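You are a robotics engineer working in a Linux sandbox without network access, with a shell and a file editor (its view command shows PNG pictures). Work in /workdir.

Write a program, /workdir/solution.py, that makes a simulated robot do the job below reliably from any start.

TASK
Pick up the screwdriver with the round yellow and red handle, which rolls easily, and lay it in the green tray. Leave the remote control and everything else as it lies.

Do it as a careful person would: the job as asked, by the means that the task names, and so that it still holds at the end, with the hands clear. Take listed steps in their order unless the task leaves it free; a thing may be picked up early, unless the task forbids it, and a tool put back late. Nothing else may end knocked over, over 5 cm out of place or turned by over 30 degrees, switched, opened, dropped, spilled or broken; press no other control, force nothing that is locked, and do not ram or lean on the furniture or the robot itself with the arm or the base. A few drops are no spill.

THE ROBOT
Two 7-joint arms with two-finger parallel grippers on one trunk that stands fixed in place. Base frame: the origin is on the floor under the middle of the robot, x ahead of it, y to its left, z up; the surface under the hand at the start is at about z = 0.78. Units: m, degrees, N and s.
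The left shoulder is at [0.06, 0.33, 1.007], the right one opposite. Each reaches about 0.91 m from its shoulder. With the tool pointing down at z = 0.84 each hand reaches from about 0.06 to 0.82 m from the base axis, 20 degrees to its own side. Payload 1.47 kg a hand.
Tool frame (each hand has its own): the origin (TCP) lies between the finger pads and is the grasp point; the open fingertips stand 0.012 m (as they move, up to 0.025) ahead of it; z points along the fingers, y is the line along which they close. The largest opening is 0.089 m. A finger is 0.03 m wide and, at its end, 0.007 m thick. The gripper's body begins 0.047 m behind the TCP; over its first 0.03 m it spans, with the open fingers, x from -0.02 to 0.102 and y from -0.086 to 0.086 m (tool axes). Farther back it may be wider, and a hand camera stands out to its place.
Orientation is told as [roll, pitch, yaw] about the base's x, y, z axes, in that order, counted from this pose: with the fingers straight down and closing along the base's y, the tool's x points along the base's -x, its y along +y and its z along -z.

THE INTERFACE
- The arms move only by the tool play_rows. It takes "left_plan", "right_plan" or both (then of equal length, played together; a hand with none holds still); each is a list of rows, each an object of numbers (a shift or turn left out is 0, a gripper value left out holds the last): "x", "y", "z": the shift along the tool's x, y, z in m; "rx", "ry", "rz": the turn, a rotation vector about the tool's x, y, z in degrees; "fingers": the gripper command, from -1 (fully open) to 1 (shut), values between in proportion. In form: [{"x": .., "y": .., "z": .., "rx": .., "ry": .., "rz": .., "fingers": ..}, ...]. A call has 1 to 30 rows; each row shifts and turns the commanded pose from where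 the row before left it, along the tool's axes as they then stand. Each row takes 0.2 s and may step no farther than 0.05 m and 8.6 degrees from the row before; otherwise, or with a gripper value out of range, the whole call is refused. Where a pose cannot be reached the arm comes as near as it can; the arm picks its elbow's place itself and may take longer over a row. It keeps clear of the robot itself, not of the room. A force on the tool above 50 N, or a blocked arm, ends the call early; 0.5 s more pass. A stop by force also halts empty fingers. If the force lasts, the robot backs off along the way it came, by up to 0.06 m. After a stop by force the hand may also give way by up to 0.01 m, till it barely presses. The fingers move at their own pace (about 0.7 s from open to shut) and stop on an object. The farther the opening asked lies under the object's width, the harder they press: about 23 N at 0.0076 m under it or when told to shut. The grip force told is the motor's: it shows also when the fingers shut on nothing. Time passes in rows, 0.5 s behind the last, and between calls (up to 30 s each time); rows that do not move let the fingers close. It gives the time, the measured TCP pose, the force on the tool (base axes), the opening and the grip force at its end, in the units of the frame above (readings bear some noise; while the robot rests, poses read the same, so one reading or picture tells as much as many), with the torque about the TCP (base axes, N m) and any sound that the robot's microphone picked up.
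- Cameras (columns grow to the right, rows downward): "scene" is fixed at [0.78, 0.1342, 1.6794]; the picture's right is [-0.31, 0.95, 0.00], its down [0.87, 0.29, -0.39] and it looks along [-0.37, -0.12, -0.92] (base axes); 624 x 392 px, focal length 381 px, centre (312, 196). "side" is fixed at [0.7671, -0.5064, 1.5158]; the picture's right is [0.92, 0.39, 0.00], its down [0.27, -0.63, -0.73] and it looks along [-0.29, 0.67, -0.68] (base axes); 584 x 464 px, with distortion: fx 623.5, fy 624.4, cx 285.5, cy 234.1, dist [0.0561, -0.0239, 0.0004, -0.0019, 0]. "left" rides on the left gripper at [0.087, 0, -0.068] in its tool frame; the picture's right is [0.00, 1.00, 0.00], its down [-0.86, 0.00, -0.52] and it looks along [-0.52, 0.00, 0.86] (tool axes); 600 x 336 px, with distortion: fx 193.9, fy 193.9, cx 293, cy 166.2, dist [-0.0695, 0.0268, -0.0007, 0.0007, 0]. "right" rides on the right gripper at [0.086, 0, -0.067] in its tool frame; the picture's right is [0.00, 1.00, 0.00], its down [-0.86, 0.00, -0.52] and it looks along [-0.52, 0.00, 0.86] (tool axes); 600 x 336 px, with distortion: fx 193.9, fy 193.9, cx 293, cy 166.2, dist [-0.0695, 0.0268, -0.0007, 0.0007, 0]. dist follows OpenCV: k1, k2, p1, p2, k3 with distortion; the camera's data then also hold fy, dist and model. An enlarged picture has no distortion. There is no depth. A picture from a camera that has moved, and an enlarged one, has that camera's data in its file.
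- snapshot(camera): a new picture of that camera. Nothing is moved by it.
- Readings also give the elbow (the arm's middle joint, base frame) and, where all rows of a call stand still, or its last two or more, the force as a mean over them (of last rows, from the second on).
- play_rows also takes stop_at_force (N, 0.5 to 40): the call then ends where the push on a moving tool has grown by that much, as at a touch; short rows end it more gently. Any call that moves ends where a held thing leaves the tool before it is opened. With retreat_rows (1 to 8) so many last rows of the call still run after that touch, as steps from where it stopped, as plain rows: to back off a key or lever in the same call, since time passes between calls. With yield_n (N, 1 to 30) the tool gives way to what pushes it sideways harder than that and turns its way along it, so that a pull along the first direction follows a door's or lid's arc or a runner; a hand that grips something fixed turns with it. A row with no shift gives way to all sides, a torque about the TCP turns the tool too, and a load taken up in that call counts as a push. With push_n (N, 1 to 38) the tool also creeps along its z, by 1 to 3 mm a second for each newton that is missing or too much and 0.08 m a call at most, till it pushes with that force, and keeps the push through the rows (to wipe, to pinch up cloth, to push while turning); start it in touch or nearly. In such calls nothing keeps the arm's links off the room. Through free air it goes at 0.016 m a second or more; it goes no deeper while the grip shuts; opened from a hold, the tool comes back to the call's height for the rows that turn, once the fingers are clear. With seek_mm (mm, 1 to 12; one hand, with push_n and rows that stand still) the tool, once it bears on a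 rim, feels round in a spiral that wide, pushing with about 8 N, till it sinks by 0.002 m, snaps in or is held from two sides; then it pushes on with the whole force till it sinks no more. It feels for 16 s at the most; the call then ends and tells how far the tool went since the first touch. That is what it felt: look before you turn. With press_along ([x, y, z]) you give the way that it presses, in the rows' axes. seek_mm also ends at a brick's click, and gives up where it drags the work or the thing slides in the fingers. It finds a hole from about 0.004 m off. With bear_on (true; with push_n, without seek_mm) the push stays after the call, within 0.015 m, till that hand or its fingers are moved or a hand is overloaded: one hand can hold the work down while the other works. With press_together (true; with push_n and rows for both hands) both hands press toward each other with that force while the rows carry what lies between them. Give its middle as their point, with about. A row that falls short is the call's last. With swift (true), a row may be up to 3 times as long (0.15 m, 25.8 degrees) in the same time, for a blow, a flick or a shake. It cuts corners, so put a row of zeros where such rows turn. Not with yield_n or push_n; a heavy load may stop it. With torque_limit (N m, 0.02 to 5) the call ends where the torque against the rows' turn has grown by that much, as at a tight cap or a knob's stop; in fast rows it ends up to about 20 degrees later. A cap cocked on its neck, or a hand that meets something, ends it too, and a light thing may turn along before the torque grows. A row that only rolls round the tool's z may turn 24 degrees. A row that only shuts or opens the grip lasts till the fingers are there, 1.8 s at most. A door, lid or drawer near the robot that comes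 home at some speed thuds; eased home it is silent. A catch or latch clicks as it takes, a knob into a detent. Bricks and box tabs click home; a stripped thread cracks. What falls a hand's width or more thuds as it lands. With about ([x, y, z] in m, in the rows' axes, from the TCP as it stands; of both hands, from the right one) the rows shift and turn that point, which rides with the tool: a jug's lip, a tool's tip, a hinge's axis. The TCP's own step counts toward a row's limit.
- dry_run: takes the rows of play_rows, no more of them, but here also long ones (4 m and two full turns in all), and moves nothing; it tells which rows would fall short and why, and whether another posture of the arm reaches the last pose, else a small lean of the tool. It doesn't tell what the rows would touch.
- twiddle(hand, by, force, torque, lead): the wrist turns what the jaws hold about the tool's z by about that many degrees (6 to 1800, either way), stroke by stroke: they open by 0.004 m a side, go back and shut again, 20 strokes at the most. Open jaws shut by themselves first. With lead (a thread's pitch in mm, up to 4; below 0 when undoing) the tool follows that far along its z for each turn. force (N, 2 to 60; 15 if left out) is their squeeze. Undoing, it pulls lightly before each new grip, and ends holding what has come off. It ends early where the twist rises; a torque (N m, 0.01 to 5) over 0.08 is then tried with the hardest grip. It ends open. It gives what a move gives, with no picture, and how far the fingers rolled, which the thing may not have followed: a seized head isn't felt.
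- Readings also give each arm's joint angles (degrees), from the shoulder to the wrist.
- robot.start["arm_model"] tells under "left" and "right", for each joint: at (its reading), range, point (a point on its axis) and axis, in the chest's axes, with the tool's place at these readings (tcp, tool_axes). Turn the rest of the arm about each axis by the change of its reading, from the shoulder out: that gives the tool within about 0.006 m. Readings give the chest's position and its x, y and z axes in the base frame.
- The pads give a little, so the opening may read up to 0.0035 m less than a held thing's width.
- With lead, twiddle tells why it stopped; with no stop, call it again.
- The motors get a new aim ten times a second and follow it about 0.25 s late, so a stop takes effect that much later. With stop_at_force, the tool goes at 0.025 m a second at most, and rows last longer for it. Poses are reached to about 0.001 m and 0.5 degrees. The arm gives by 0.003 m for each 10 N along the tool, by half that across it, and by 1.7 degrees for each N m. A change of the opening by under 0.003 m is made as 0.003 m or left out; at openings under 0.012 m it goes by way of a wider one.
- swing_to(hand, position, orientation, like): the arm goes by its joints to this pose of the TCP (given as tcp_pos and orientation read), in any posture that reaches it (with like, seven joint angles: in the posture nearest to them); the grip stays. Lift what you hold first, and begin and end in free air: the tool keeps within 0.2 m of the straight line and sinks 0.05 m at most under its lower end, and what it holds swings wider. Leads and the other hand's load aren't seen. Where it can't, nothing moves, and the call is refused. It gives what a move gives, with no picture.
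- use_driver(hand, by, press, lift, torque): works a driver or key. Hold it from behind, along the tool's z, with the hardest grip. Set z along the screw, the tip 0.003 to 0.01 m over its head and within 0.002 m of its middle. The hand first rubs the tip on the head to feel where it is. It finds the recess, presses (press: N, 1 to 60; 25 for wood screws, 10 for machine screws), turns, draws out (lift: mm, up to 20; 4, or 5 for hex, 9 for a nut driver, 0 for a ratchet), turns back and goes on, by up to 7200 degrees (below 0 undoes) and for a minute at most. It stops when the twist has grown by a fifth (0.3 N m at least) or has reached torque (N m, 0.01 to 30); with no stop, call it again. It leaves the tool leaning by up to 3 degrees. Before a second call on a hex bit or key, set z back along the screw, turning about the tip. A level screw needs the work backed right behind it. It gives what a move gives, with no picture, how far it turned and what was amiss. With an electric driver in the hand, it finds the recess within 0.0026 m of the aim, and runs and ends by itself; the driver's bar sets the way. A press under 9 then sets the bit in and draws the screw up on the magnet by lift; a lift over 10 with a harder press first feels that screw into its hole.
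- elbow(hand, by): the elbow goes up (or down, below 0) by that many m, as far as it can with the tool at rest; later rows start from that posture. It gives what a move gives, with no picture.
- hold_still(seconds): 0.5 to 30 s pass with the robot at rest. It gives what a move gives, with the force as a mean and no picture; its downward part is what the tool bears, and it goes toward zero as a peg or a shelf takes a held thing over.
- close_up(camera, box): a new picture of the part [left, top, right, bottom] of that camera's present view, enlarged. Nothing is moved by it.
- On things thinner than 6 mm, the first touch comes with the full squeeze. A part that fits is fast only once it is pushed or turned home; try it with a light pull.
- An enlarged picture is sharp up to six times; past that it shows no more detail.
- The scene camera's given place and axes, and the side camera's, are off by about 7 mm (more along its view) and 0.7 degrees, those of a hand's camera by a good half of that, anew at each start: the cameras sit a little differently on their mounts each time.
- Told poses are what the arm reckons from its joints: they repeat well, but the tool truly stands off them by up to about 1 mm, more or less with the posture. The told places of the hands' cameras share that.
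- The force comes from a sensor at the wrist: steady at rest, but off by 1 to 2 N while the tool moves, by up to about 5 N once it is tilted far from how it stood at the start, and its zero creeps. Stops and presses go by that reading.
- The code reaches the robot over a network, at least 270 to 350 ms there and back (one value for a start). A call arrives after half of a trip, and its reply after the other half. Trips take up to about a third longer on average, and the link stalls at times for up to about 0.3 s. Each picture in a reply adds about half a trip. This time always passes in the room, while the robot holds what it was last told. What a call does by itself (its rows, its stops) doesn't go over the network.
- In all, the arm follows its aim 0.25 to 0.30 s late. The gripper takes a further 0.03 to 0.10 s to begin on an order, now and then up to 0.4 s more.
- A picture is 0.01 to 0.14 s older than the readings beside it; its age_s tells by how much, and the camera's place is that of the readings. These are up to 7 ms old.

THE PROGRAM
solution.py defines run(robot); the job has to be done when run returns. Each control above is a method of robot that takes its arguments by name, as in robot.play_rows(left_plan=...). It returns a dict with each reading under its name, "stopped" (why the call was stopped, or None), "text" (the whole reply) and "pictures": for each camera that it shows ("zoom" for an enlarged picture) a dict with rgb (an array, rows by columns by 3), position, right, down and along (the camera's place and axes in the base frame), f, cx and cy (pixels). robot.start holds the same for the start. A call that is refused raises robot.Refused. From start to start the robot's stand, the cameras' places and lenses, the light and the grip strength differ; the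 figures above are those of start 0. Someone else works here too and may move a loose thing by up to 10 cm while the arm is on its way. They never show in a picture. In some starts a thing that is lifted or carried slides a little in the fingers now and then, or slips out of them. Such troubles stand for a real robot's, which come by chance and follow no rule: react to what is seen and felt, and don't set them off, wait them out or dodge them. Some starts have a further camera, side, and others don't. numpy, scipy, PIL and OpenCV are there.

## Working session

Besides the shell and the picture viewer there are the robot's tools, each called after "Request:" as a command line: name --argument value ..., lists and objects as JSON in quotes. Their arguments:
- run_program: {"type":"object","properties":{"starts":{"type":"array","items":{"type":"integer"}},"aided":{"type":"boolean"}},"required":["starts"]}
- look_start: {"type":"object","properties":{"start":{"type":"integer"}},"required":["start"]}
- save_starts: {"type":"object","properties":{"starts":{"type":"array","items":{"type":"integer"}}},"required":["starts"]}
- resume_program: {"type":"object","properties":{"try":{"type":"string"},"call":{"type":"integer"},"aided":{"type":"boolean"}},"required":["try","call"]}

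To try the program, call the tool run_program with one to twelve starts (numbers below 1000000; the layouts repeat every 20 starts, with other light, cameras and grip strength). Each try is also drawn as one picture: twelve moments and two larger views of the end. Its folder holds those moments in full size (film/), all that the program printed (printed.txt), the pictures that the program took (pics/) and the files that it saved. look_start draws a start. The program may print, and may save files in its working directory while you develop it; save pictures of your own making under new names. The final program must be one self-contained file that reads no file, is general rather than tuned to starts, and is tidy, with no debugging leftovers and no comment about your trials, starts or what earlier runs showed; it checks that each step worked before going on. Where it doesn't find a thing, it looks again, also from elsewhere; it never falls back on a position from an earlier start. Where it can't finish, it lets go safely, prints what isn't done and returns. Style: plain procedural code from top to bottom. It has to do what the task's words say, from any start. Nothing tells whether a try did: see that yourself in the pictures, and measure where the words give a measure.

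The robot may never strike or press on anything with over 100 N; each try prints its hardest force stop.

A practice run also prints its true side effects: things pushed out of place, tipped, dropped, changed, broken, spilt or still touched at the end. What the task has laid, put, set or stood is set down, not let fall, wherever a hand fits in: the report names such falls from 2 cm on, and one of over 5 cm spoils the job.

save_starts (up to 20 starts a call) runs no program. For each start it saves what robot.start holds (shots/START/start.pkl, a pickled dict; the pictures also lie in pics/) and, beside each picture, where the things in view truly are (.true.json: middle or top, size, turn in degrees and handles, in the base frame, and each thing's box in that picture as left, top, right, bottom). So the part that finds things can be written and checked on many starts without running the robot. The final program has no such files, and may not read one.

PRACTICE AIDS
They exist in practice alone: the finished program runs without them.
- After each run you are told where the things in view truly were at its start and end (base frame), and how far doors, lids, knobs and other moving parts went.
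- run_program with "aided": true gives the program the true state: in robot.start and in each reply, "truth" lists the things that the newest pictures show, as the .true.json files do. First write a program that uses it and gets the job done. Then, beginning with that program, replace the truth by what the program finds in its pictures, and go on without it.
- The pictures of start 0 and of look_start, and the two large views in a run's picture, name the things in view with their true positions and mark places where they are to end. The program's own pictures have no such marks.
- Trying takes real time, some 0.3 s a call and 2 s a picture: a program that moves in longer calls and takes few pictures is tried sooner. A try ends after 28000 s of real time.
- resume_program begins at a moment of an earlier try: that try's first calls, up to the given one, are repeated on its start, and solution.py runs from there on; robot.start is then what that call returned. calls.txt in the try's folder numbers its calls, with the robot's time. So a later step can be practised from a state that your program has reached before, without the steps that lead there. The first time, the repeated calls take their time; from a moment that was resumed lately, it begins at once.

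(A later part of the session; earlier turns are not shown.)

View /workdir/dev/m0.png

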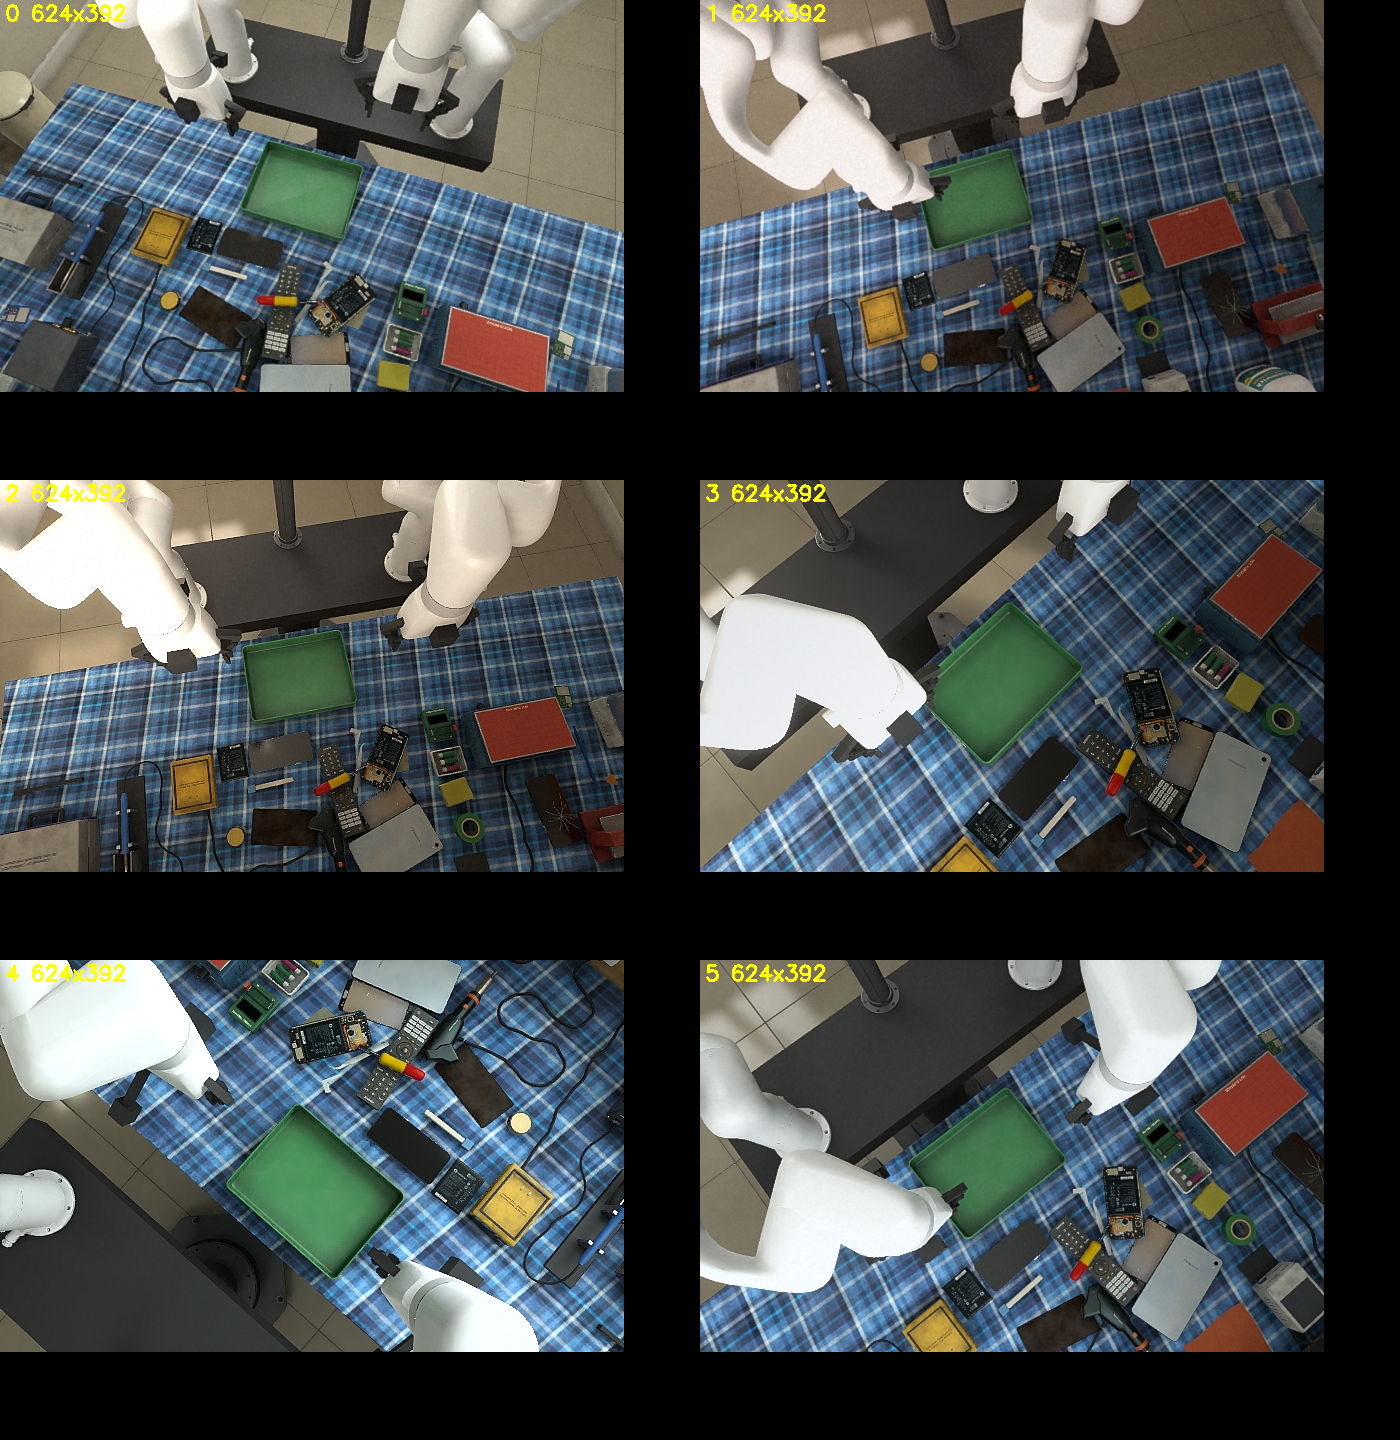

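View /workdir/dev/m6.png

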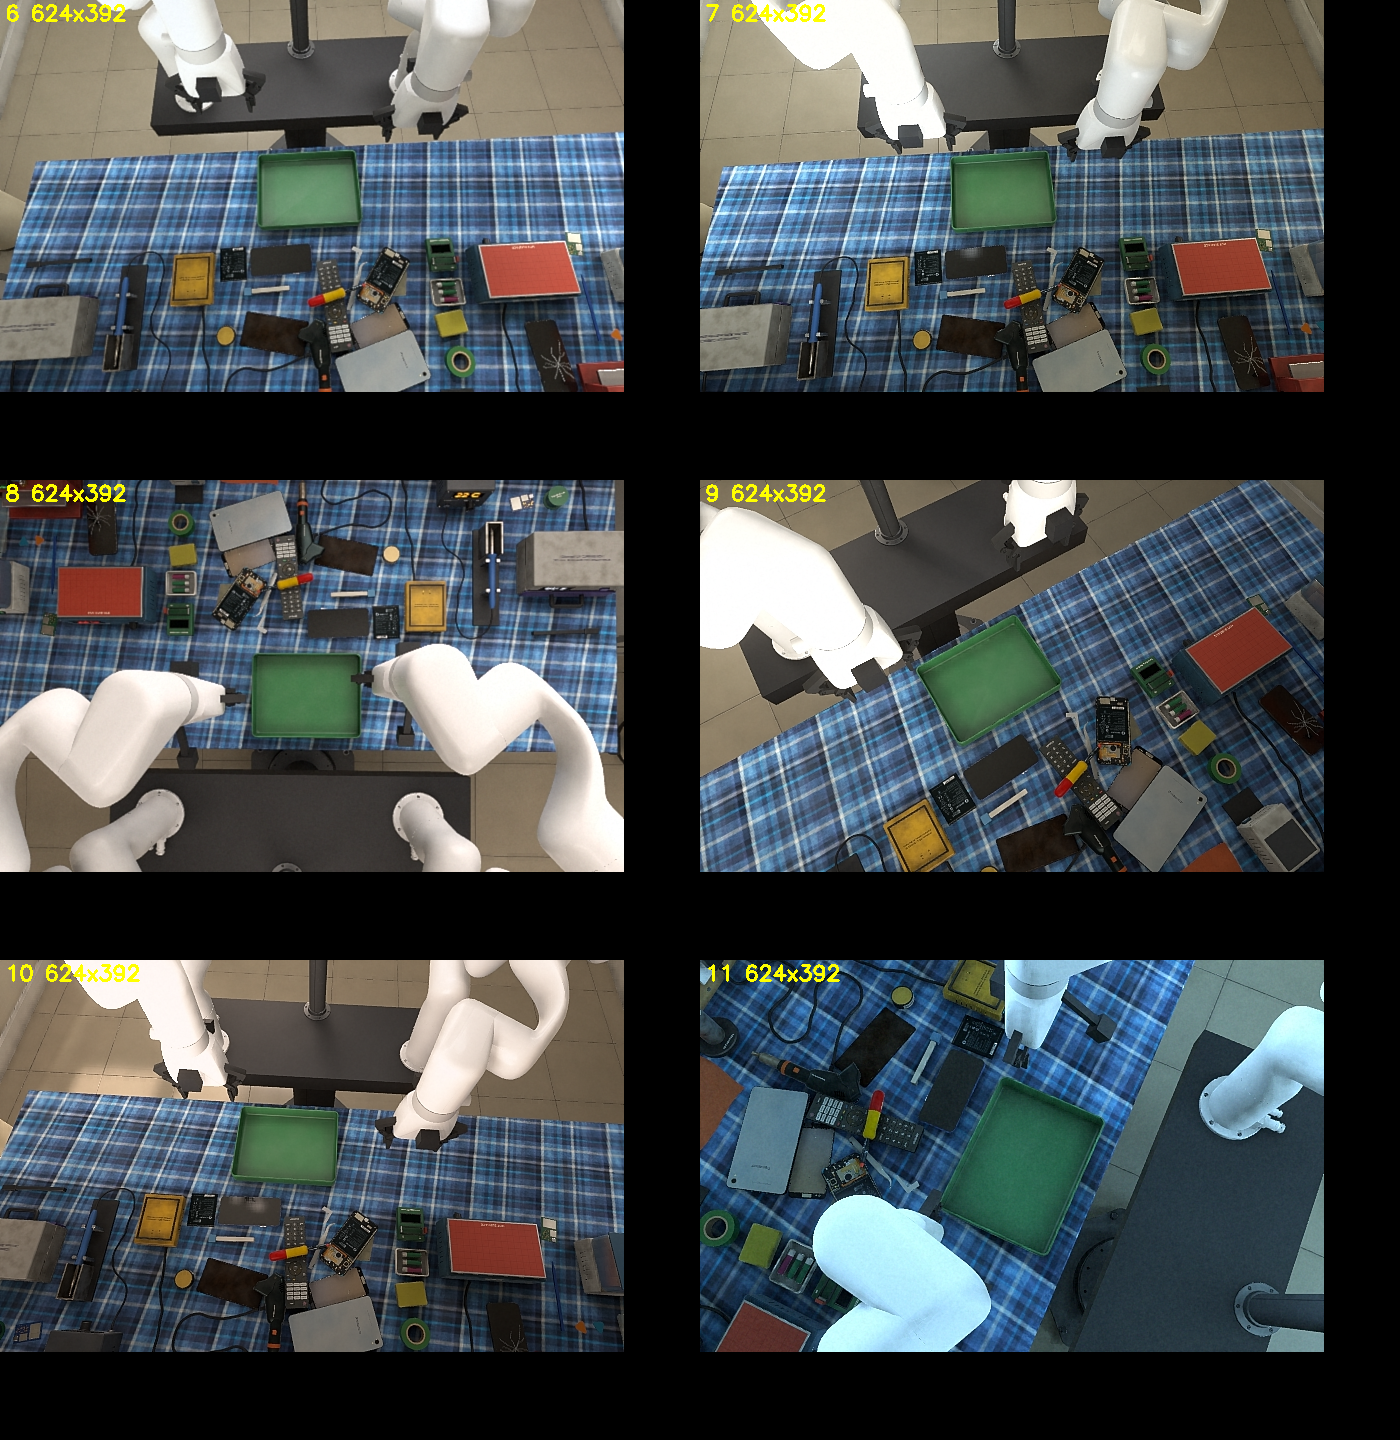

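View /workdir/dev/m12.png

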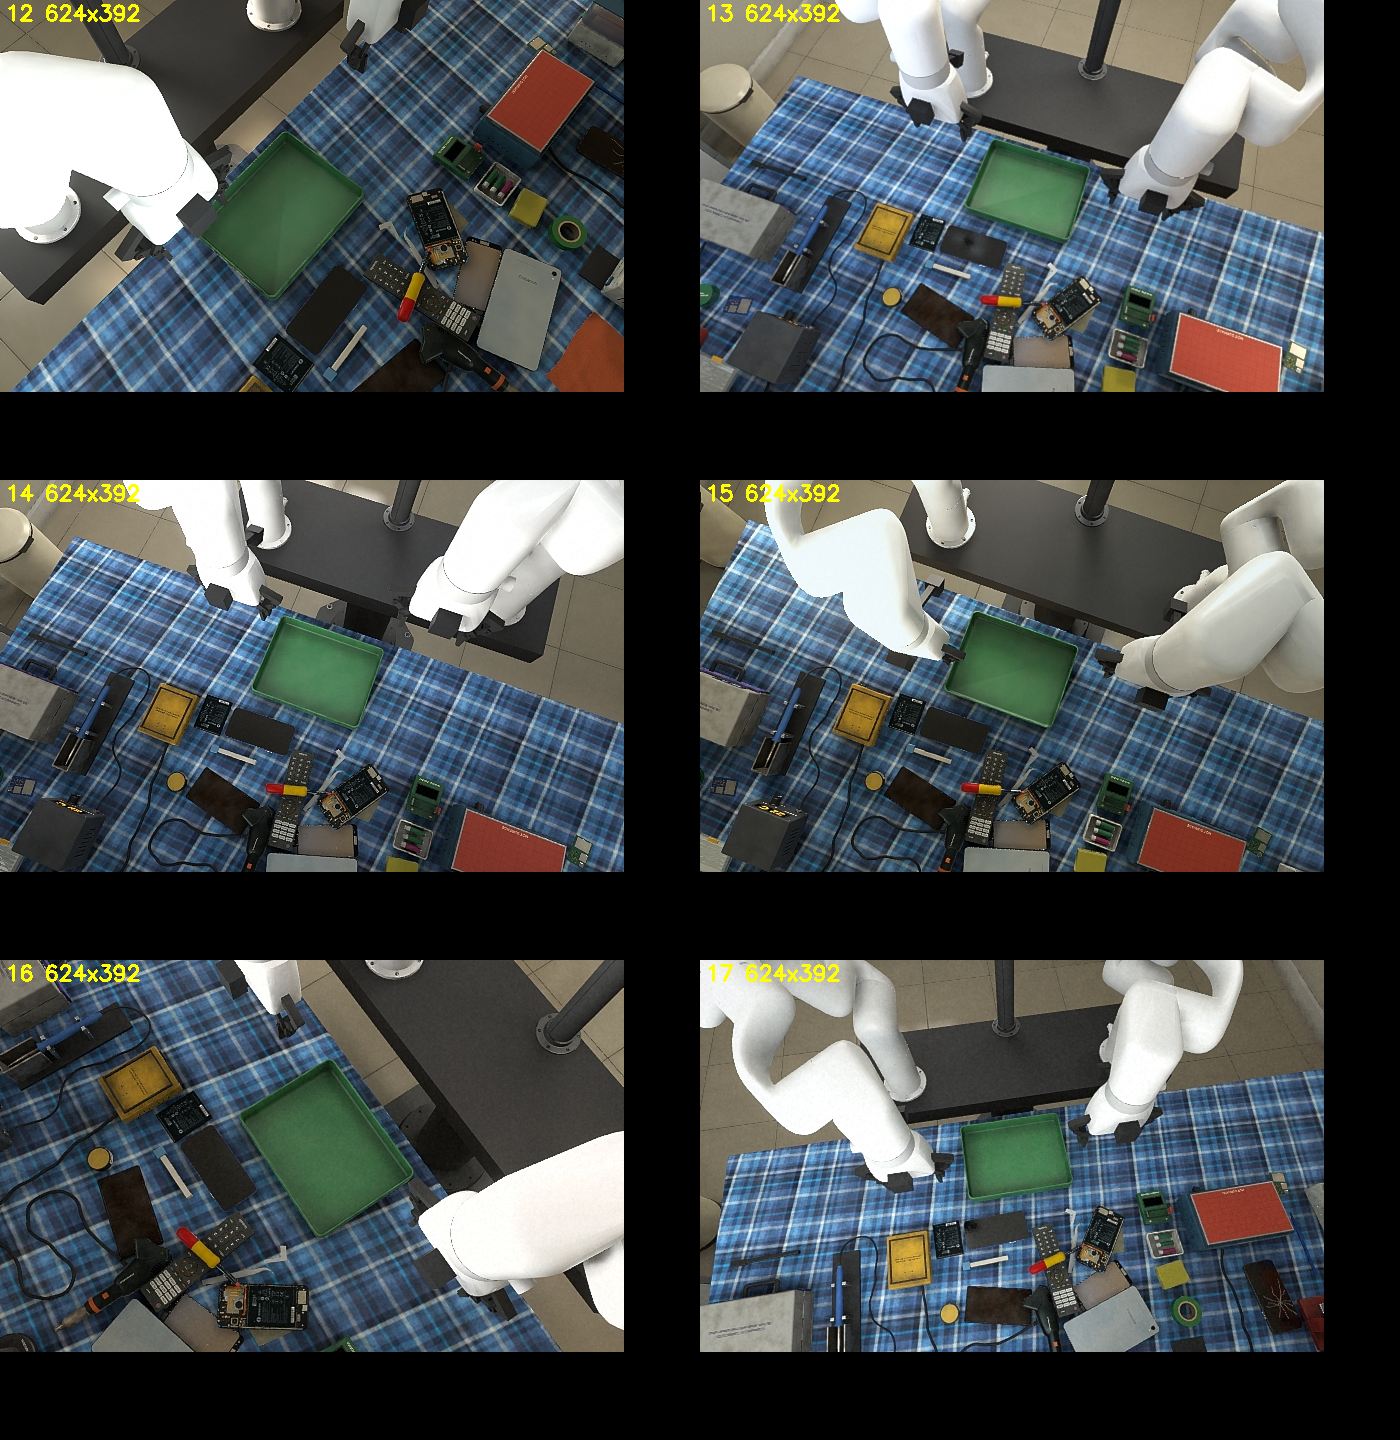

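```bash
cd /workdir; cat > dev/common.py <<'E'
import pickle
import numpy as np
import cv2
from scipy.spatial.transform import Rotation as Rot

DOWN = np.diag([-1.0, 1.0, -1.0])

def pose(r, hand):
    return np.array(r[hand + "_tcp_pos"], float), Rot.from_euler("xyz", r[hand + "_orientation"], degrees=True).as_matrix() @ DOWN

def ori(roll, pitch, yaw):
    return Rot.from_euler("xyz", [roll, pitch, yaw], degrees=True).as_matrix() @ DOWN

def rows_between(p0, R0, p1, R1, step=0.04, turn=8.0, fingers=None):
    rv = Rot.from_matrix(R0.T @ R1).as_rotvec()
    n = max(1, int(np.ceil(max(np.linalg.norm(p1 - p0) / step, np.degrees(np.linalg.norm(rv)) / turn))))
    rows = []
    for i in range(n):
        R = R0 @ Rot.from_rotvec(rv * i / n).as_matrix()
        d = R.T @ (p1 - p0) / n
        row = dict(zip(("x", "y", "z", "rx", "ry", "rz"), map(float, [*d, *np.degrees(rv / n)])))
        if fingers is not None: row["fingers"] = fingers
        rows.append(row)
    return rows

def project(pic, P):
    d = np.atleast_2d(P) - pic["position"]
    x, y, z = d @ pic["right"], d @ pic["down"], d @ pic["along"]
    x, y = x / z, y / z
    if "dist" in pic:
        k1, k2, p1, p2, k3 = pic["dist"]
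        r2 = x * x + y * y
        g = 1 + k1 * r2 + k2 * r2 ** 2 + k3 * r2 ** 3
        x, y = x * g + 2 * p1 * x * y + p2 * (r2 + 2 * x * x), y * g + p1 * (r2 + 2 * y * y) + 2 * p2 * x * y
    return np.c_[pic["cx"] + pic["f"] * x, pic["cy"] + pic.get("fy", pic["f"]) * y]
E
cat dev/common.py > solution.py; cat >> solution.py <<'E'

def run(robot):
    log = []
    st = {"r": robot.start}
    def call(name, **kw):
        r = getattr(robot, name)(**kw)
        log.append((name, kw, r))
        if "left_tcp_pos" in r: st["r"] = r
        return r
    def go(hand, p, R, **kw):
        extra = {k: kw.pop(k) for k in list(kw) if k in ("stop_at_force",)}
        rows = rows_between(*pose(st["r"], hand), np.array(p, float), R, **kw)
        for i in range(0, len(rows), 30):
            r = call("play_rows", **{hand + "_plan": rows[i:i + 30]}, **extra)
        print("go", hand, np.round(p, 4), "->", r[hand + "_tcp_pos"], r[hand + "_orientation"], r[hand + "_width"], r[hand + "_force"], r["stopped"], r[hand + "_joint angles"], list(r["pictures"]), r["time_s"])
        return r
    try:
        c = np.array([0.688, 0.057, 0.808]); u = np.array([0.259, -0.966, 0]); h = c + 0.03 * u
        for cam, half in (("scene", 52), ("side", 70)):
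            x, y = project(robot.start["pictures"][cam], c)[0]
            r = call("close_up", camera=cam, box=[int(x - half), int(y - half * .7), int(x + half), int(y + half * .7)])
            print(r["text"]); print({k: (v if k != "rgb" else v.shape) for k, v in r["pictures"]["zoom"].items()}, list(r))
        for hand, yaw in (("left", 105), ("left", -75), ("right", -75), ("right", 105)):
            for z in (0.83, 0.9, 0.96):
                rows = rows_between(*pose(st["r"], hand), np.array([h[0], h[1], z]), ori(0, 0, yaw))
                r = call("dry_run", **{hand + "_plan": rows})
                print(hand, yaw, z, len(rows), {k: v for k, v in r.items() if k != "pictures"})
        hand = "left"
        r = go(hand, [0.42, 0.28, 0.85], ori(0, 0, 0))
        print(r["text"])
        for f in (-1, -0.5, 0, 0.25, 0.5, 0.75, 1.0):
            r = call("play_rows", left_plan=[{"fingers": f}])
            r = go(hand, [0.42, 0.28, 0.815], ori(0, 0, 0))
            r = go(hand, [0.42, 0.28, 0.785], ori(0, 0, 0), step=0.0015, stop_at_force=2)
            r = call("hold_still", seconds=0.5)
            print("fingers", f, r["left_width"], r["left_tcp_pos"], r["left_force"], r["left_grasp_force"])
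            r = go(hand, [0.42, 0.28, 0.83], ori(0, 0, 0))
        r = call("play_rows", left_plan=[{"fingers": -1}])
        go(hand, [0.45, 0.2, 0.95], ori(0, 0, 30))
        go(hand, [0.58, 0.08, 0.93], ori(0, 0, 30))
        go(hand, [0.62, 0.06, 0.92], ori(0, 0, 105))
        go(hand, [h[0], h[1], 0.88], ori(0, 0, 105))
        r = go(hand, [h[0], h[1], 0.86], ori(0, 0, 105), fingers=0.0)
        r = call("snapshot", camera="left")
        x, y = project(r["pictures"]["left"], h)[0]
        r = call("close_up", camera="left", box=[int(x - 90), int(y - 70), int(x + 90), int(y + 90)])
        print(r["text"]); print({k: (v if k != "rgb" else v.shape) for k, v in r["pictures"]["zoom"].items()}, list(r))
    finally:
        pickle.dump(log, open("log.pkl", "wb"))
E
```

```text
(no output)
```

Request:
run_program --starts '[0]' --aided true

```text
start 0: the program ran to its end; ended at 75 s after 58 calls; force stops 0; side effects: none; picture: runs/002_start0/film.png
truly, at the start (base frame, m): yellow and red screwdriver middle [0.688, 0.057, 0.808], turned -75.0 degrees; ready tray top [0.42, 0.0, 0.783], turned 0.0 degrees; remote control middle [0.708, 0.046, 0.788], turned -83.0 degrees; charger start key middle [0.573, -0.313, 0.797], slid to -0.0 (shut 0.0, open 0.002); spare phone battery middle [0.6, -0.194, 0.782], turned -88.0 degrees; ready tray middle [0.42, 0.0, 0.8], turned 0.0 degrees; mobile phone middle [0.597, -0.076, 0.784], turned 2.0 degrees; battery charger middle [0.635, -0.285, 0.799], turned -90.0 degrees; glue spreader middle [0.668, -0.111, 0.786], turned -88.0 degrees; remote last key middle [0.627, 0.02, 0.797], slid to -0.0 (shut 0.0, open 0.001); remote number nine key middle [0.638, 0.022, 0.797], slid to -0.0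 (shut 0.0, open 0.001); remote number zero key middle [0.625, 0.036, 0.797], slid to -0.0 (shut 0.0, open 0.001); remote number six key middle [0.649, 0.023, 0.797], slid to -0.0 (shut 0.0, open 0.001); remote number eight key middle [0.636, 0.038, 0.797], slid to -0.0 (shut 0.0, open 0.001); remote list key middle [0.623, 0.052, 0.797], slid to -0.0 (shut 0.0, open 0.001); remote number three key middle [0.66, 0.024, 0.797], slid to -0.0 (shut 0.0, open 0.001)
truly, at the end (base frame, m): yellow and red screwdriver middle [0.688, 0.057, 0.808], turned -75.0 degrees; ready tray top [0.42, 0.0, 0.783], turned 0.0 degrees; remote control middle [0.708, 0.046, 0.788], turned -83.0 degrees; remote channel down key middle [0.685, 0.027, 0.797], slid to -0.0 (shut 0.0, open 0.001); remote home key middle [0.697, 0.045, 0.797], slid to -0.0 (shut 0.0, open 0.001); remote info key middle [0.684, 0.043, 0.797], slid to -0.0 (shut 0.0, open 0.001); remote exit key middle [0.715, 0.028, 0.797], slid to -0.0 (shut 0.0, open 0.001); remote text key middle [0.673, 0.026, 0.797], slid to -0.0 (shut 0.0, open 0.001); remote down arrow key middle [0.716, 0.045, 0.797], slid to -0.0 (shut 0.0, open 0.001); remote mute key middle [0.671, 0.041, 0.797], slid to -0.0 (shut 0.0, open 0.001); remote volume up key middle [0.695, 0.06, 0.797], slid to -0.0 (shut 0.0, open 0.001); remote volume down key middle [0.682, 0.058, 0.797], slid to -0.0 (shut 0.0, open 0.001); remote right arrow key middle [0.728, 0.036, 0.797], slid to -0.0 (shut 0.0, open 0.001); remote number three key middle [0.66, 0.024, 0.797], slid to -0.0 (shut 0.0, open 0.001); remote ok key middle [0.726, 0.046, 0.797], slid to -0.0 (shut 0.0, open 0.001); remote number two key middle [0.659, 0.04, 0.797], slid to -0.0 (shut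 0.0, open 0.001)
truly, parts that move: charger start key slides from 0 (shut) to 2 (open) mm: -0 at the start, -0 to -0 on the way, -0 at the end; remote last key slides from 0 (shut) to 1 (open) mm: -0 at the start, -0 to -0 on the way, -0 at the end; remote number nine key slides from 0 (shut) to 1 (open) mm: -0 at the start, -0 to -0 on the way, -0 at the end; remote number zero key slides from 0 (shut) to 1 (open) mm: -0 at the start, -0 to -0 on the way, -0 at the end; remote number six key slides from 0 (shut) to 1 (open) mm: -0 at the start, -0 to -0 on the way, -0 at the end; remote number eight key slides from 0 (shut) to 1 (open) mm: -0 at the start, -0 to -0 on the way, -0 at the end; remote list key slides from 0 (shut) to 1 (open) mm: -0 at the start, -0 to -0 on the way, -0 at the end; remote number three key slides from 0 (shut) to 1 (open) mm: -0 at the start, -0 to -0 on the way, -0 at the end
0.2805, 0.8154] [0.0, 0.0, 0.0] 0.0109 [0.0, -0.1, 0.2] None [55.8, -5.9, -48.8, 149.9, -7.9, 34.2, -166.3] [] 48.4
go left [0.42  0.28  0.785] -> [0.4196, 0.2806, 0.8053] [0.0, 0.0, 0.0] 0.0109 [0.2, -0.2, 0.4] stopped in row 9 (left hand): the force on the tool changed by as much as was asked; the commanded pose now lies on the row's line, as far along as the tool got [56.3, -3.6, -49.2, 150.5, -5.1, 31.9, -168.4] [] 51.1
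fingers 0.75 0.0109 [0.4196, 0.2806, 0.8053] [0.0, -0.1, 0.6] 0.1
go left [0.42 0.28 0.83] -> [0.4201, 0.2796, 0.8298] [-0.1, -0.1, 0.0] 0.0109 [-0.3, 0.2, 0.2] None [54.5, -9.2, -47.5, 149.3, -11.2, 37.4, -163.7] [] 53.5
go left [0.42  0.28  0.815] -> [0.4205, 0.2799, 0.8147] [0.0, 0.1, 0.0] 0.0 [-0.2, 0.0, 0.2] None [55.7, -5.6, -48.6, 149.8, -7.5, 34.3, -166.5] [] 55.8
go left [0.42  0.28  0.785] -> [0.4203, 0.2796, 0.8044] [0.0, 0.1, 0.0] 0.0 [0.1, 0.0, 0.4] stopped in row 9 (left hand): the force on the tool changed by as much as was asked; the commanded pose now lies on the row's line, as far along as the tool got [56.3, -3.1, -48.9, 150.2, -4.4, 32.0, -168.8] [] 58.6
fingers 1.0 0.0 [0.4204, 0.2797, 0.8044] [-0.1, -0.1, 0.6] 18.8
go left [0.42 0.28 0.83] -> [0.4203, 0.2805, 0.8301] [0.0, 0.0, -0.1] 0.0 [0.1, 0.1, 0.2] None [54.3, -9.2, -47.4, 149.2, -11.1, 37.6, -164.0] [] 61.0
go left [0.45 0.2  0.95] -> [0.4497, 0.1991, 0.9506] [0.0, -0.2, 30.0] 0.0887 [0.1, 0.3, -0.4] None [54.0, -12.2, -33.5, 130.6, -8.0, 59.8, -124.9] [] 64.2
go left [0.58 0.08 0.93] -> [0.5807, 0.0796, 0.9292] [0.1, 0.0, 30.0] 0.0887 [0.3, -0.3, 0.5] None [52.3, 25.8, -32.4, 93.4, 14.8, 65.3, -133.8] [] 66.1
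go left [0.62 0.06 0.92] -> [0.6193, 0.06, 0.9209] [0.1, 0.1, 105.1] 0.0887 [-0.2, 0.2, 0.1] None [54.6, 38.4, -41.2, 79.8, 25.8, 71.3, -63.6] [] 68.9
go left [0.6958 0.028  0.88  ] -> [0.6964, 0.0277, 0.8811] [0.1, 0.1, 104.9] 0.0887 [0.1, -0.2, 0.0] None [37.3, 62.3, -33.4, 40.4, 29.6, 82.8, -58.9] [] 71.1
go left [0.6958 0.028  0.86  ] -> [0.6946, 0.0283, 0.8585] [-0.1, 0.1, 104.9] 0.0445 [0.0, 0.0, -0.1] None [39.2, 61.4, -33.4, 46.6, 29.6, 78.1, -60.0] [] 73.5
2.02 times; it has an f, cx and cy of its own
{'position': array([ 0.7166, -0.0548,  0.9263]), 'right': array([-0.9667, -0.2561, -0.002 ]), 'down': array([-0.2203,  0.8274,  0.5166]), 'along': array([-0.1306,  0.4998, -0.8563]), 'f': 391.0, 'cx': 304.4, 'cy': 111.2, 'age_s': 0.028, 'rgb': (332, 600, 3)} ['stopped', 'text', '2.02 times; it has an f, cx and cy of its own', 'truth', 'pictures']
```

```bash
cd /workdir; ls -R runs/002_start0 | head -60; cut -c1-330 runs/002_start0/printed.txt | grep -v "^go left \[0.42" | head -120
```

```text
runs/002_start0:
calls.txt
film
film.png
log.pkl
pics
printed.txt
solution.py

runs/002_start0/film:
00_0s.png
01_7s.png
02_13s.png
03_22s.png
04_29s.png
05_36s.png
06_44s.png
07_51s.png
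08_59s.png
09_64s.png
10_71s.png
11_75s.png

runs/002_start0/pics:
000_left.json
000_left.png
000_right.json
000_right.png
000_scene.json
000_scene.png
000_side.json
000_side.png
001_zoom.json
001_zoom.png
002_zoom.json
002_zoom.png
067_left.json
067_left.png
068_zoom.json
068_zoom.png
5.37 times; it has an f, cx and cy of its own
{'position': array([0.78  , 0.1342, 1.6794]), 'right': array([-0.3101,  0.9507,  0.    ]), 'down': array([ 0.8746,  0.2853, -0.3919]), 'along': array([-0.3726, -0.1215, -0.92  ]), 'f': 2043.8, 'cx': 424.8, 'cy': -381.3, 'age_s': 0.029, 'rgb': (392, 624, 3)} ['stopped', 'text', '5.37 times; it has an f, cx and cy of its own', 'tr
4.18 times; it has an f, cx and cy of its own
{'position': array([ 0.7671, -0.5064,  1.5158]), 'right': array([0.9191, 0.3939, 0.    ]), 'down': array([ 0.2692, -0.628 , -0.7301]), 'along': array([-0.2876,  0.6711, -0.6833]), 'f': 2609.1, 'cx': -144.1, 'cy': -185.0, 'age_s': 0.026, 'rgb': (462, 584, 3)} ['stopped', 'text', '4.18 times; it has an f, cx and cy of its own', 't
left 105 0.83 14 {'stopped': None, 'text': 'every row is in reach', 'every row is in reach': '', 'truth': [{'name': 'yellow and red screwdriver', 'centre': [0.688, 0.057, 0.808], 'size': [0.148, 0.021, 0.021], 'yaw': -75.0, 'tilt': 0, 'foot_top_z': [0.797, 0.818]}, {'name': 'ready tray', 'top': [0.42, 0.0, 0.783], 'size': [0.188
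left 105 0.9 14 {'stopped': None, 'text': 'every row is in reach', 'every row is in reach': '', 'truth': [{'name': 'yellow and red screwdriver', 'centre': [0.688, 0.057, 0.808], 'size': [0.148, 0.021, 0.021], 'yaw': -75.0, 'tilt': 0, 'foot_top_z': [0.797, 0.818]}, {'name': 'ready tray', 'top': [0.42, 0.0, 0.783], 'size': [0.188,
left 105 0.96 14 {'stopped': None, 'text': 'left hand would fall short: row 14 (row 14: the arm is stretched; short by 0.011 m and 3.0 degrees; no clear posture reaches the last pose from here; it does with the tool turned by [-8.0, -13.0, 0.0] degrees about the base axes)', 'left hand would fall short': 'row 14 (row 14: the arm
left -75 0.83 12 {'stopped': None, 'text': 'left hand would fall short: row 10, 11, 12 (row 10: joint 7 at its end (1 is at the shoulder); short by 0.036 m and 6.0 degrees; another posture of the arm reaches the last pose)', 'left hand would fall short': 'row 10, 11, 12 (row 10: joint 7 at its end (1 is at the shoulder); short b
left -75 0.9 11 {'stopped': None, 'text': 'left hand would fall short: row 9, 10, 11 (row 9: joint 7 at its end (1 is at the shoulder); short by 0.031 m and 6.0 degrees; another posture of the arm reaches the last pose)', 'left hand would fall short': 'row 9, 10, 11 (row 9: joint 7 at its end (1 is at the shoulder); short by 0.0
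left -75 0.96 10 {'stopped': None, 'text': 'left hand would fall short: row 8, 9, 10 (row 8: joint 7 at its end (1 is at the shoulder); short by 0.027 m and 5.0 degrees; no clear posture reaches the last pose from here; it does with the tool turned by [-8.0, -13.0, 0.0] degrees about the base axes)', 'left hand would fall short'
right -75 0.83 10 {'stopped': None, 'text': 'right hand would fall short: row 10 (row 10: the arm is stretched; short by 0.011 m and 2.0 degrees; no clear posture reaches the last pose from here; it does with the tool turned by [13.0, -8.0, 0.0] degrees about the base axes)', 'right hand would fall short': 'row 10 (row 10: the a
right -75 0.9 10 {'stopped': None, 'text': 'right hand would fall short: row 10 (row 10: the arm is stretched; short by 0.024 m and 5.0 degrees; no clear posture reaches the last pose from here; it does with the tool turned by [26.0, -15.0, 0.0] degrees about the base axes)', 'right hand would fall short': 'row 10 (row 10: the a
right -75 0.96 10 {'stopped': None, 'text': 'right hand would fall short: row 9, 10 (row 9: the arm is stretched; short by 0.005 m and 1.0 degrees; no clear posture reaches the last pose from here; it does with the tool turned by [26.0, -15.0, 0.0] degrees about the base axes)', 'right hand would fall short': 'row 9, 10 (row 9: 
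right 105 0.83 14 {'stopped': None, 'text': 'right hand would fall short: row 9, 10, 11, 12, 13, 14 (row 9: joint 7 at its end (1 is at the shoulder); short by 0.024 m and 6.0 degrees; no clear posture reaches the last pose from here; it does with the tool turned by [4.0, -14.0, 0.0] degrees about the base axes)', 'right hand wo
right 105 0.9 14 {'stopped': None, 'text': 'right hand would fall short: row 9, 10, 11, 12, 13, 14 (row 9: joint 7 at its end (1 is at the shoulder); short by 0.023 m and 7.0 degrees; no clear posture reaches the last pose from here; it does with the tool turned by [8.0, -29.0, 0.0] degrees about the base axes)', 'right hand wou
right 105 0.96 14 {'stopped': None, 'text': 'right hand would fall short: row 9, 10, 11, 12, 13, 14 (row 9: joint 7 at its end (1 is at the shoulder); short by 0.025 m and 7.0 degrees; no clear posture reaches the last pose from here; it does with the tool turned by [8.0, -29.0, 0.0] degrees about the base axes)', 'right hand wo
time_s: 7.2
left_tcp_pos: [0.4193, 0.2799, 0.8502]
left_orientation: [-0.1, 0.1, 0.0]
left_force: [-0.1, -0.4, 0.2]
left_moment: [0.05, -0.03, 0.01]
left_width: 0.0887
left_grasp_force: 0.0
left_joint angles: [53.9, -13.4, -46.7, 148.0, -14.4, 42.3, -161.2]
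left_elbow: [0.071, 0.3791, 1.3001]
right_tcp_pos: [0.421, -0.192, 1.0171]
right_orientation: [0.0, 0.0, 0.0]
right_force: [0.0, 0.0, 0.1]
right_moment: [0.01, 0.0, 0.0]
right_width: 0.0887
right_grasp_force: 0.1
right_joint angles: [80.8, -29.6, -49.5, 125.6, -22.8, 75.8, -138.8]
right_elbow: [0.0809, -0.45, 1.2788]
left joints allow a turn about the tool's z of: [50.0, -340.0]
chest position: [-0.0001, 0.0001, 1.007]
chest axes: [[1.0, 0.0, 0.0], [0.0, 1.0, 0.0], [0.0, 0.0, 1.0]]
fingers -1 0.0887 [0.4197, 0.28, 0.7925] [0.1, -0.2, 0.4] 0.0
fingers -0.5 0.0666 [0.4205, 0.2803, 0.7996] [0.2, 0.0, 0.3] 0.4
fingers 0 0.0449 [0.4195, 0.2802, 0.8035] [0.0, 0.0, 0.4] 0.0
fingers 0.25 0.0326 [0.4202, 0.2801, 0.8047] [-0.1, -0.1, 0.4] 0.0
fingers 0.5 0.0221 [0.4205, 0.2798, 0.8052] [-0.4, 0.0, 0.3] 0.0
fingers 0.75 0.0109 [0.4196, 0.2806, 0.8053] [0.0, -0.1, 0.6] 0.1
fingers 1.0 0.0 [0.4204, 0.2797, 0.8044] [-0.1, -0.1, 0.6] 18.8
go left [0.45 0.2  0.95] -> [0.4497, 0.1991, 0.9506] [0.0, -0.2, 30.0] 0.0887 [0.1, 0.3, -0.4] None [54.0, -12.2, -33.5, 130.6, -8.0, 59.8, -124.9] [] 64.2
go left [0.58 0.08 0.93] -> [0.5807, 0.0796, 0.9292] [0.1, 0.0, 30.0] 0.0887 [0.3, -0.3, 0.5] None [52.3, 25.8, -32.4, 93.4, 14.8, 65.3, -133.8] [] 66.1
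go left [0.62 0.06 0.92] -> [0.6193, 0.06, 0.9209] [0.1, 0.1, 105.1] 0.0887 [-0.2, 0.2, 0.1] None [54.6, 38.4, -41.2, 79.8, 25.8, 71.3, -63.6] [] 68.9
go left [0.6958 0.028  0.88  ] -> [0.6964, 0.0277, 0.8811] [0.1, 0.1, 104.9] 0.0887 [0.1, -0.2, 0.0] None [37.3, 62.3, -33.4, 40.4, 29.6, 82.8, -58.9] [] 71.1
go left [0.6958 0.028  0.86  ] -> [0.6946, 0.0283, 0.8585] [-0.1, 0.1, 104.9] 0.0445 [0.0, 0.0, -0.1] None [39.2, 61.4, -33.4, 46.6, 29.6, 78.1, -60.0] [] 73.5
2.02 times; it has an f, cx and cy of its own
{'position': array([ 0.7166, -0.0548,  0.9263]), 'right': array([-0.9667, -0.2561, -0.002 ]), 'down': array([-0.2203,  0.8274,  0.5166]), 'along': array([-0.1306,  0.4998, -0.8563]), 'f': 391.0, 'cx': 304.4, 'cy': 111.2, 'age_s': 0.028, 'rgb': (332, 600, 3)} ['stopped', 'text', '2.02 times; it has an f, cx and cy of its own', 't
```

```bash
cd /workdir; python3 -c "
import cv2,numpy as np
p='runs/002_start0/pics/'
ims=[cv2.imread(p+n) for n in ('001_zoom.png','002_zoom.png','067_left.png','068_zoom.png')]
c=np.zeros((810,1230,3),np.uint8)
for im,(y,x) in zip(ims,[(0,0),(0,630),(470,0),(470,630)]): c[y:y+im.shape[0],x:x+im.shape[1]]=im
cv2.imwrite('dev/v.png',c)
"; head -20 runs/002_start0/calls.txt | cut -c1-200
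```

```text
1 0.2 s close_up
2 0.7 s close_up
3 1.2 s dry_run
4 1.5 s dry_run
5 1.8 s dry_run
6 2.1 s dry_run
7 2.4 s dry_run
8 2.8 s dry_run
9 3.1 s dry_run
10 3.5 s dry_run
11 3.8 s dry_run
12 4.1 s dry_run
13 4.4 s dry_run
14 4.7 s dry_run
15 7.2 s play_rows
16 8.2 s play_rows
17 9.3 s play_rows
18 13.5 s play_rows
19 14.8 s hold_still
20 15.9 s play_rows
```

View /workdir/dev/v.png

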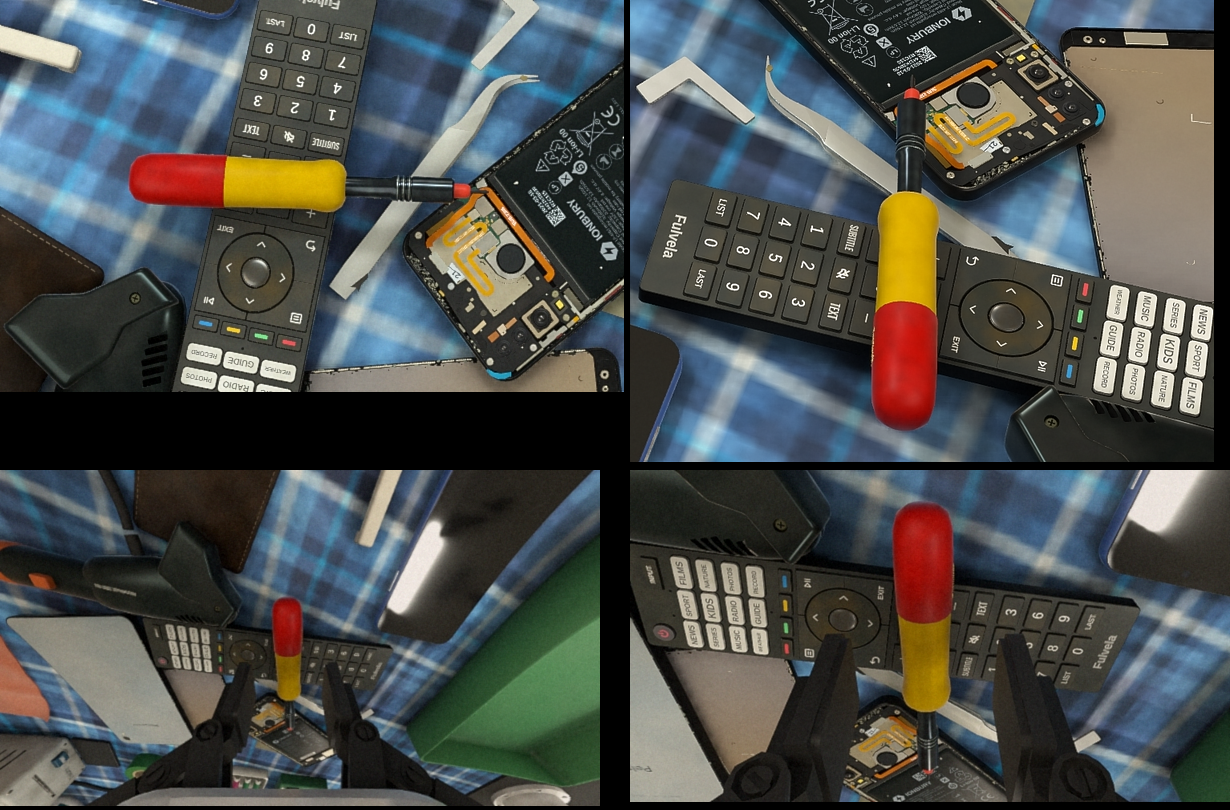

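View /workdir/runs/002_start0/film.png

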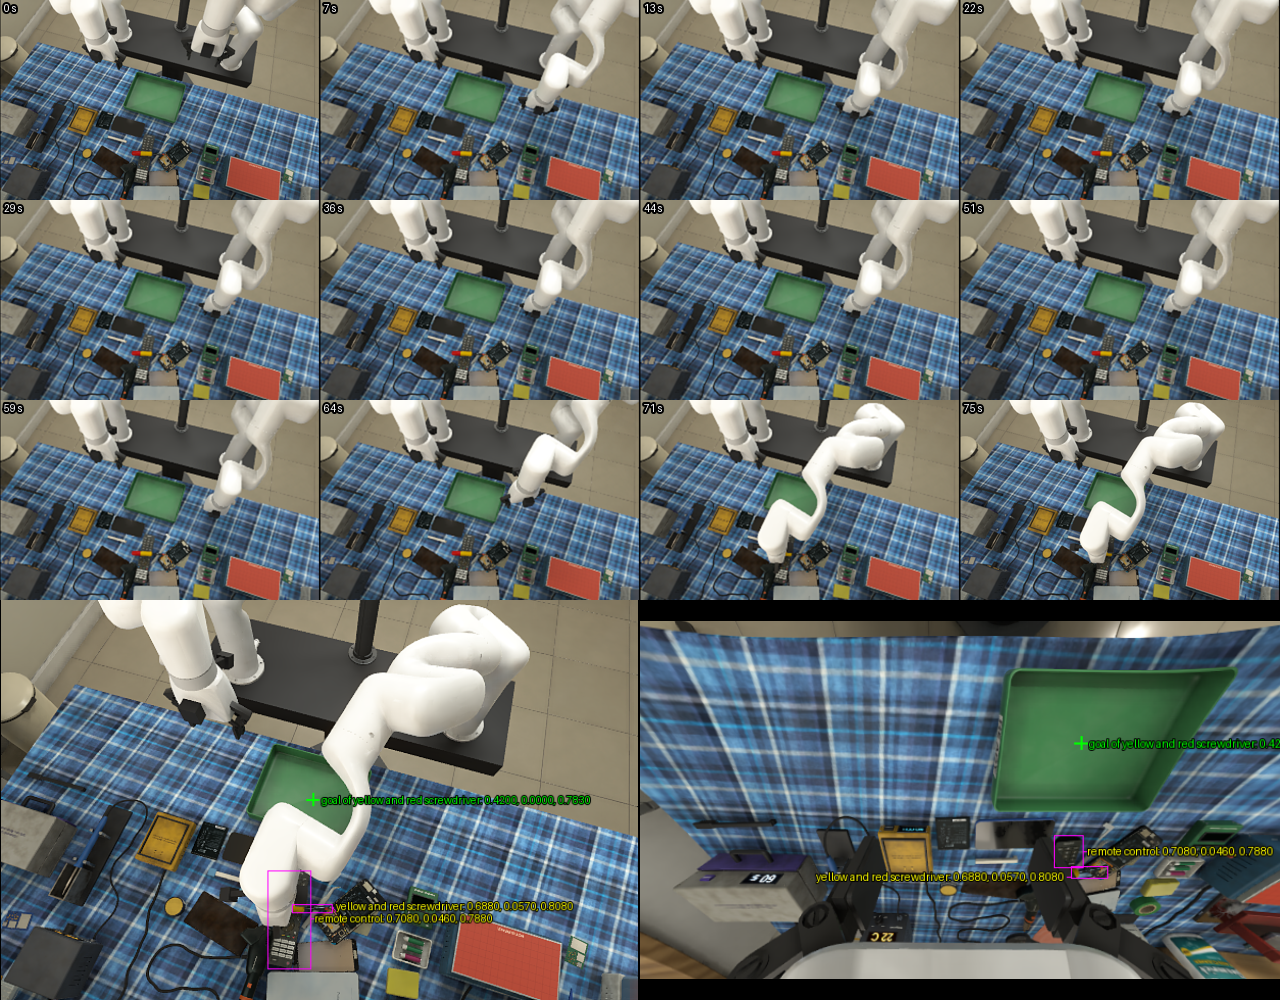

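```bash
cd /workdir; cat dev/common.py > solution.py; cat >> solution.py <<'E'

def run(robot):
    log = [("start", {}, robot.start)]
    st = {"r": robot.start, "truth": {}}
    cmd = {h: pose(robot.start, h) for h in ("left", "right")}
    def note(r):
        for t in r.get("truth", []):
            if "size" in t and "centre" in t:
                old = st["truth"].get(t["name"])
                if old and (old["centre"] != t["centre"] or old["yaw"] != t["yaw"]):
                    print("   truth", t["name"], t["centre"], t["yaw"], t["tilt"])
                st["truth"][t["name"]] = t
    note(robot.start)
    def call(name, tag="", **kw):
        r = getattr(robot, name)(**kw)
        log.append((name + ":" + tag, kw, r))
        if "left_tcp_pos" in r: st["r"] = r
        note(r)
        return r
    def go(hand, p, R, tag="", **kw):
        extra = {k: kw.pop(k) for k in list(kw) if k in ("stop_at_force",)}
        p = np.array(p, float)
        rows = rows_between(*cmd[hand], p, R, **kw)
        for i in range(0, len(rows), 30):
            r = call("play_rows", tag, **{hand + "_plan": rows[i:i + 30]}, **extra)
            if r["stopped"]: break
        cmd[hand] = (p, R) if not r["stopped"] else pose(r, hand)
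        print("go", tag, hand, np.round((np.array(r[hand + "_tcp_pos"]) - p) * 1000, 1), r[hand + "_orientation"], r[hand + "_width"], r[hand + "_force"], r[hand + "_grasp_force"], r["stopped"], r["time_s"], [l for l in r["text"].split("\n") if "sound" in l or "heard" in l])
        return r
    def sd():
        t = st["truth"]["yellow and red screwdriver"]
        u = np.array([np.cos(np.radians(t["yaw"])), np.sin(np.radians(t["yaw"])), 0])
        return np.array(t["centre"]) + 0.018 * u, u, t["yaw"]
    def zoom(hand, tag, P, hw=100):
        tcp, R = pose(st["r"], hand)
        pic = dict(robot.start["pictures"][hand]); t0, R0 = pose(robot.start, hand)
        x, y = project(pic, t0 + R0 @ R.T @ (P - tcp))[0]
        hh = hw * 0.56
        y = np.clip(y, hh, 336 - hh)
        return call("close_up", tag, camera=hand, box=[int(x - hw), int(y - hh), int(x + hw), int(y + hh)])
    try:
        h, u, a = sd()
        hand = "left" if h[1] > 0 else "right"
        yaw = a + 180 if hand == "left" else a
        R = ori(0, 0, yaw)
        tray = np.array(st["truth"]["ready tray"]["centre"])
        p = tray + R[:, 0] * 0.06; p[2] = 0.95
        other = "left" if hand == "right" else "right"
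        go(other, [0.36, 0.33 if other == "left" else -0.33, 1.08], ori(0, 0, 0), "park")
        go(hand, p, R, "overtray")
        call("snapshot", "trayview", camera=hand)
        p[2] = 0.88
        go(hand, p, R, "calib")
        for f in (-1, -0.4, 0.0, 0.5):
            r = call("play_rows", "f", **{hand + "_plan": [{"fingers": f}]})
            zoom(hand, "fingers", p + R[:, 2] * 0.02, 115)
        call("play_rows", "f", **{hand + "_plan": [{"fingers": 0.0}]})
        call("snapshot", "scene", camera="scene")
        h, u, a = sd()
        go(hand, [h[0] - 0.05, h[1], 0.90], R, "near")
        call("snapshot", "near", camera=hand)
        for k, (dx, dz) in enumerate(((-0.04, 0.075), (0.0, 0.075), (0, 0.05))):
            h, u, a = sd()
            yaw = (a + 180) % 180 if hand == "left" else a % 180 - 180
            R = ori(0, 0, yaw)
            go(hand, h + [0, 0, dz] + dx * R[:, 1] * np.sign(R[0, 1]), R, "hover")
            zoom(hand, "hover", h, 150)
        h, u, a = sd()
        go(hand, h + [0, 0, 0.0185], R, "down", step=0.005, stop_at_force=2)
        zoom(hand, "down", h, 190)
        r = call("play_rows", "close", **{hand + "_plan": [{"fingers": 1.0}]})
        print("closed", r[hand + "_width"], r[hand + "_grasp_force"], r[hand + "_force"])
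        zoom(hand, "closed", h, 190)
        go(hand, h + [0, 0, 0.0185 + 0.04], R, "lift", step=0.01)
        zoom(hand, "lifted", h + [0, 0, 0.04], 190)
        tray = np.array(st["truth"]["ready tray"]["centre"])
        p = tray + 0.018 * u; p[2] = h[2] + 0.0585
        go(hand, p, R, "carry", step=0.02)
        call("snapshot", "carried", camera=hand)
        p[2] = 0.805
        go(hand, p, R, "lower", step=0.004, stop_at_force=2)
        go(hand, *cmd[hand], "open", fingers=0.2)
        p[2] = 0.95
        go(hand, p, R, "up", step=0.02)
        call("snapshot", "end", camera=hand)
        call("snapshot", "end", camera="scene")
    finally:
        pickle.dump(log, open("log.pkl", "wb"))
E
cp solution.py dev/aided1.py
```

```text
(no output)
```

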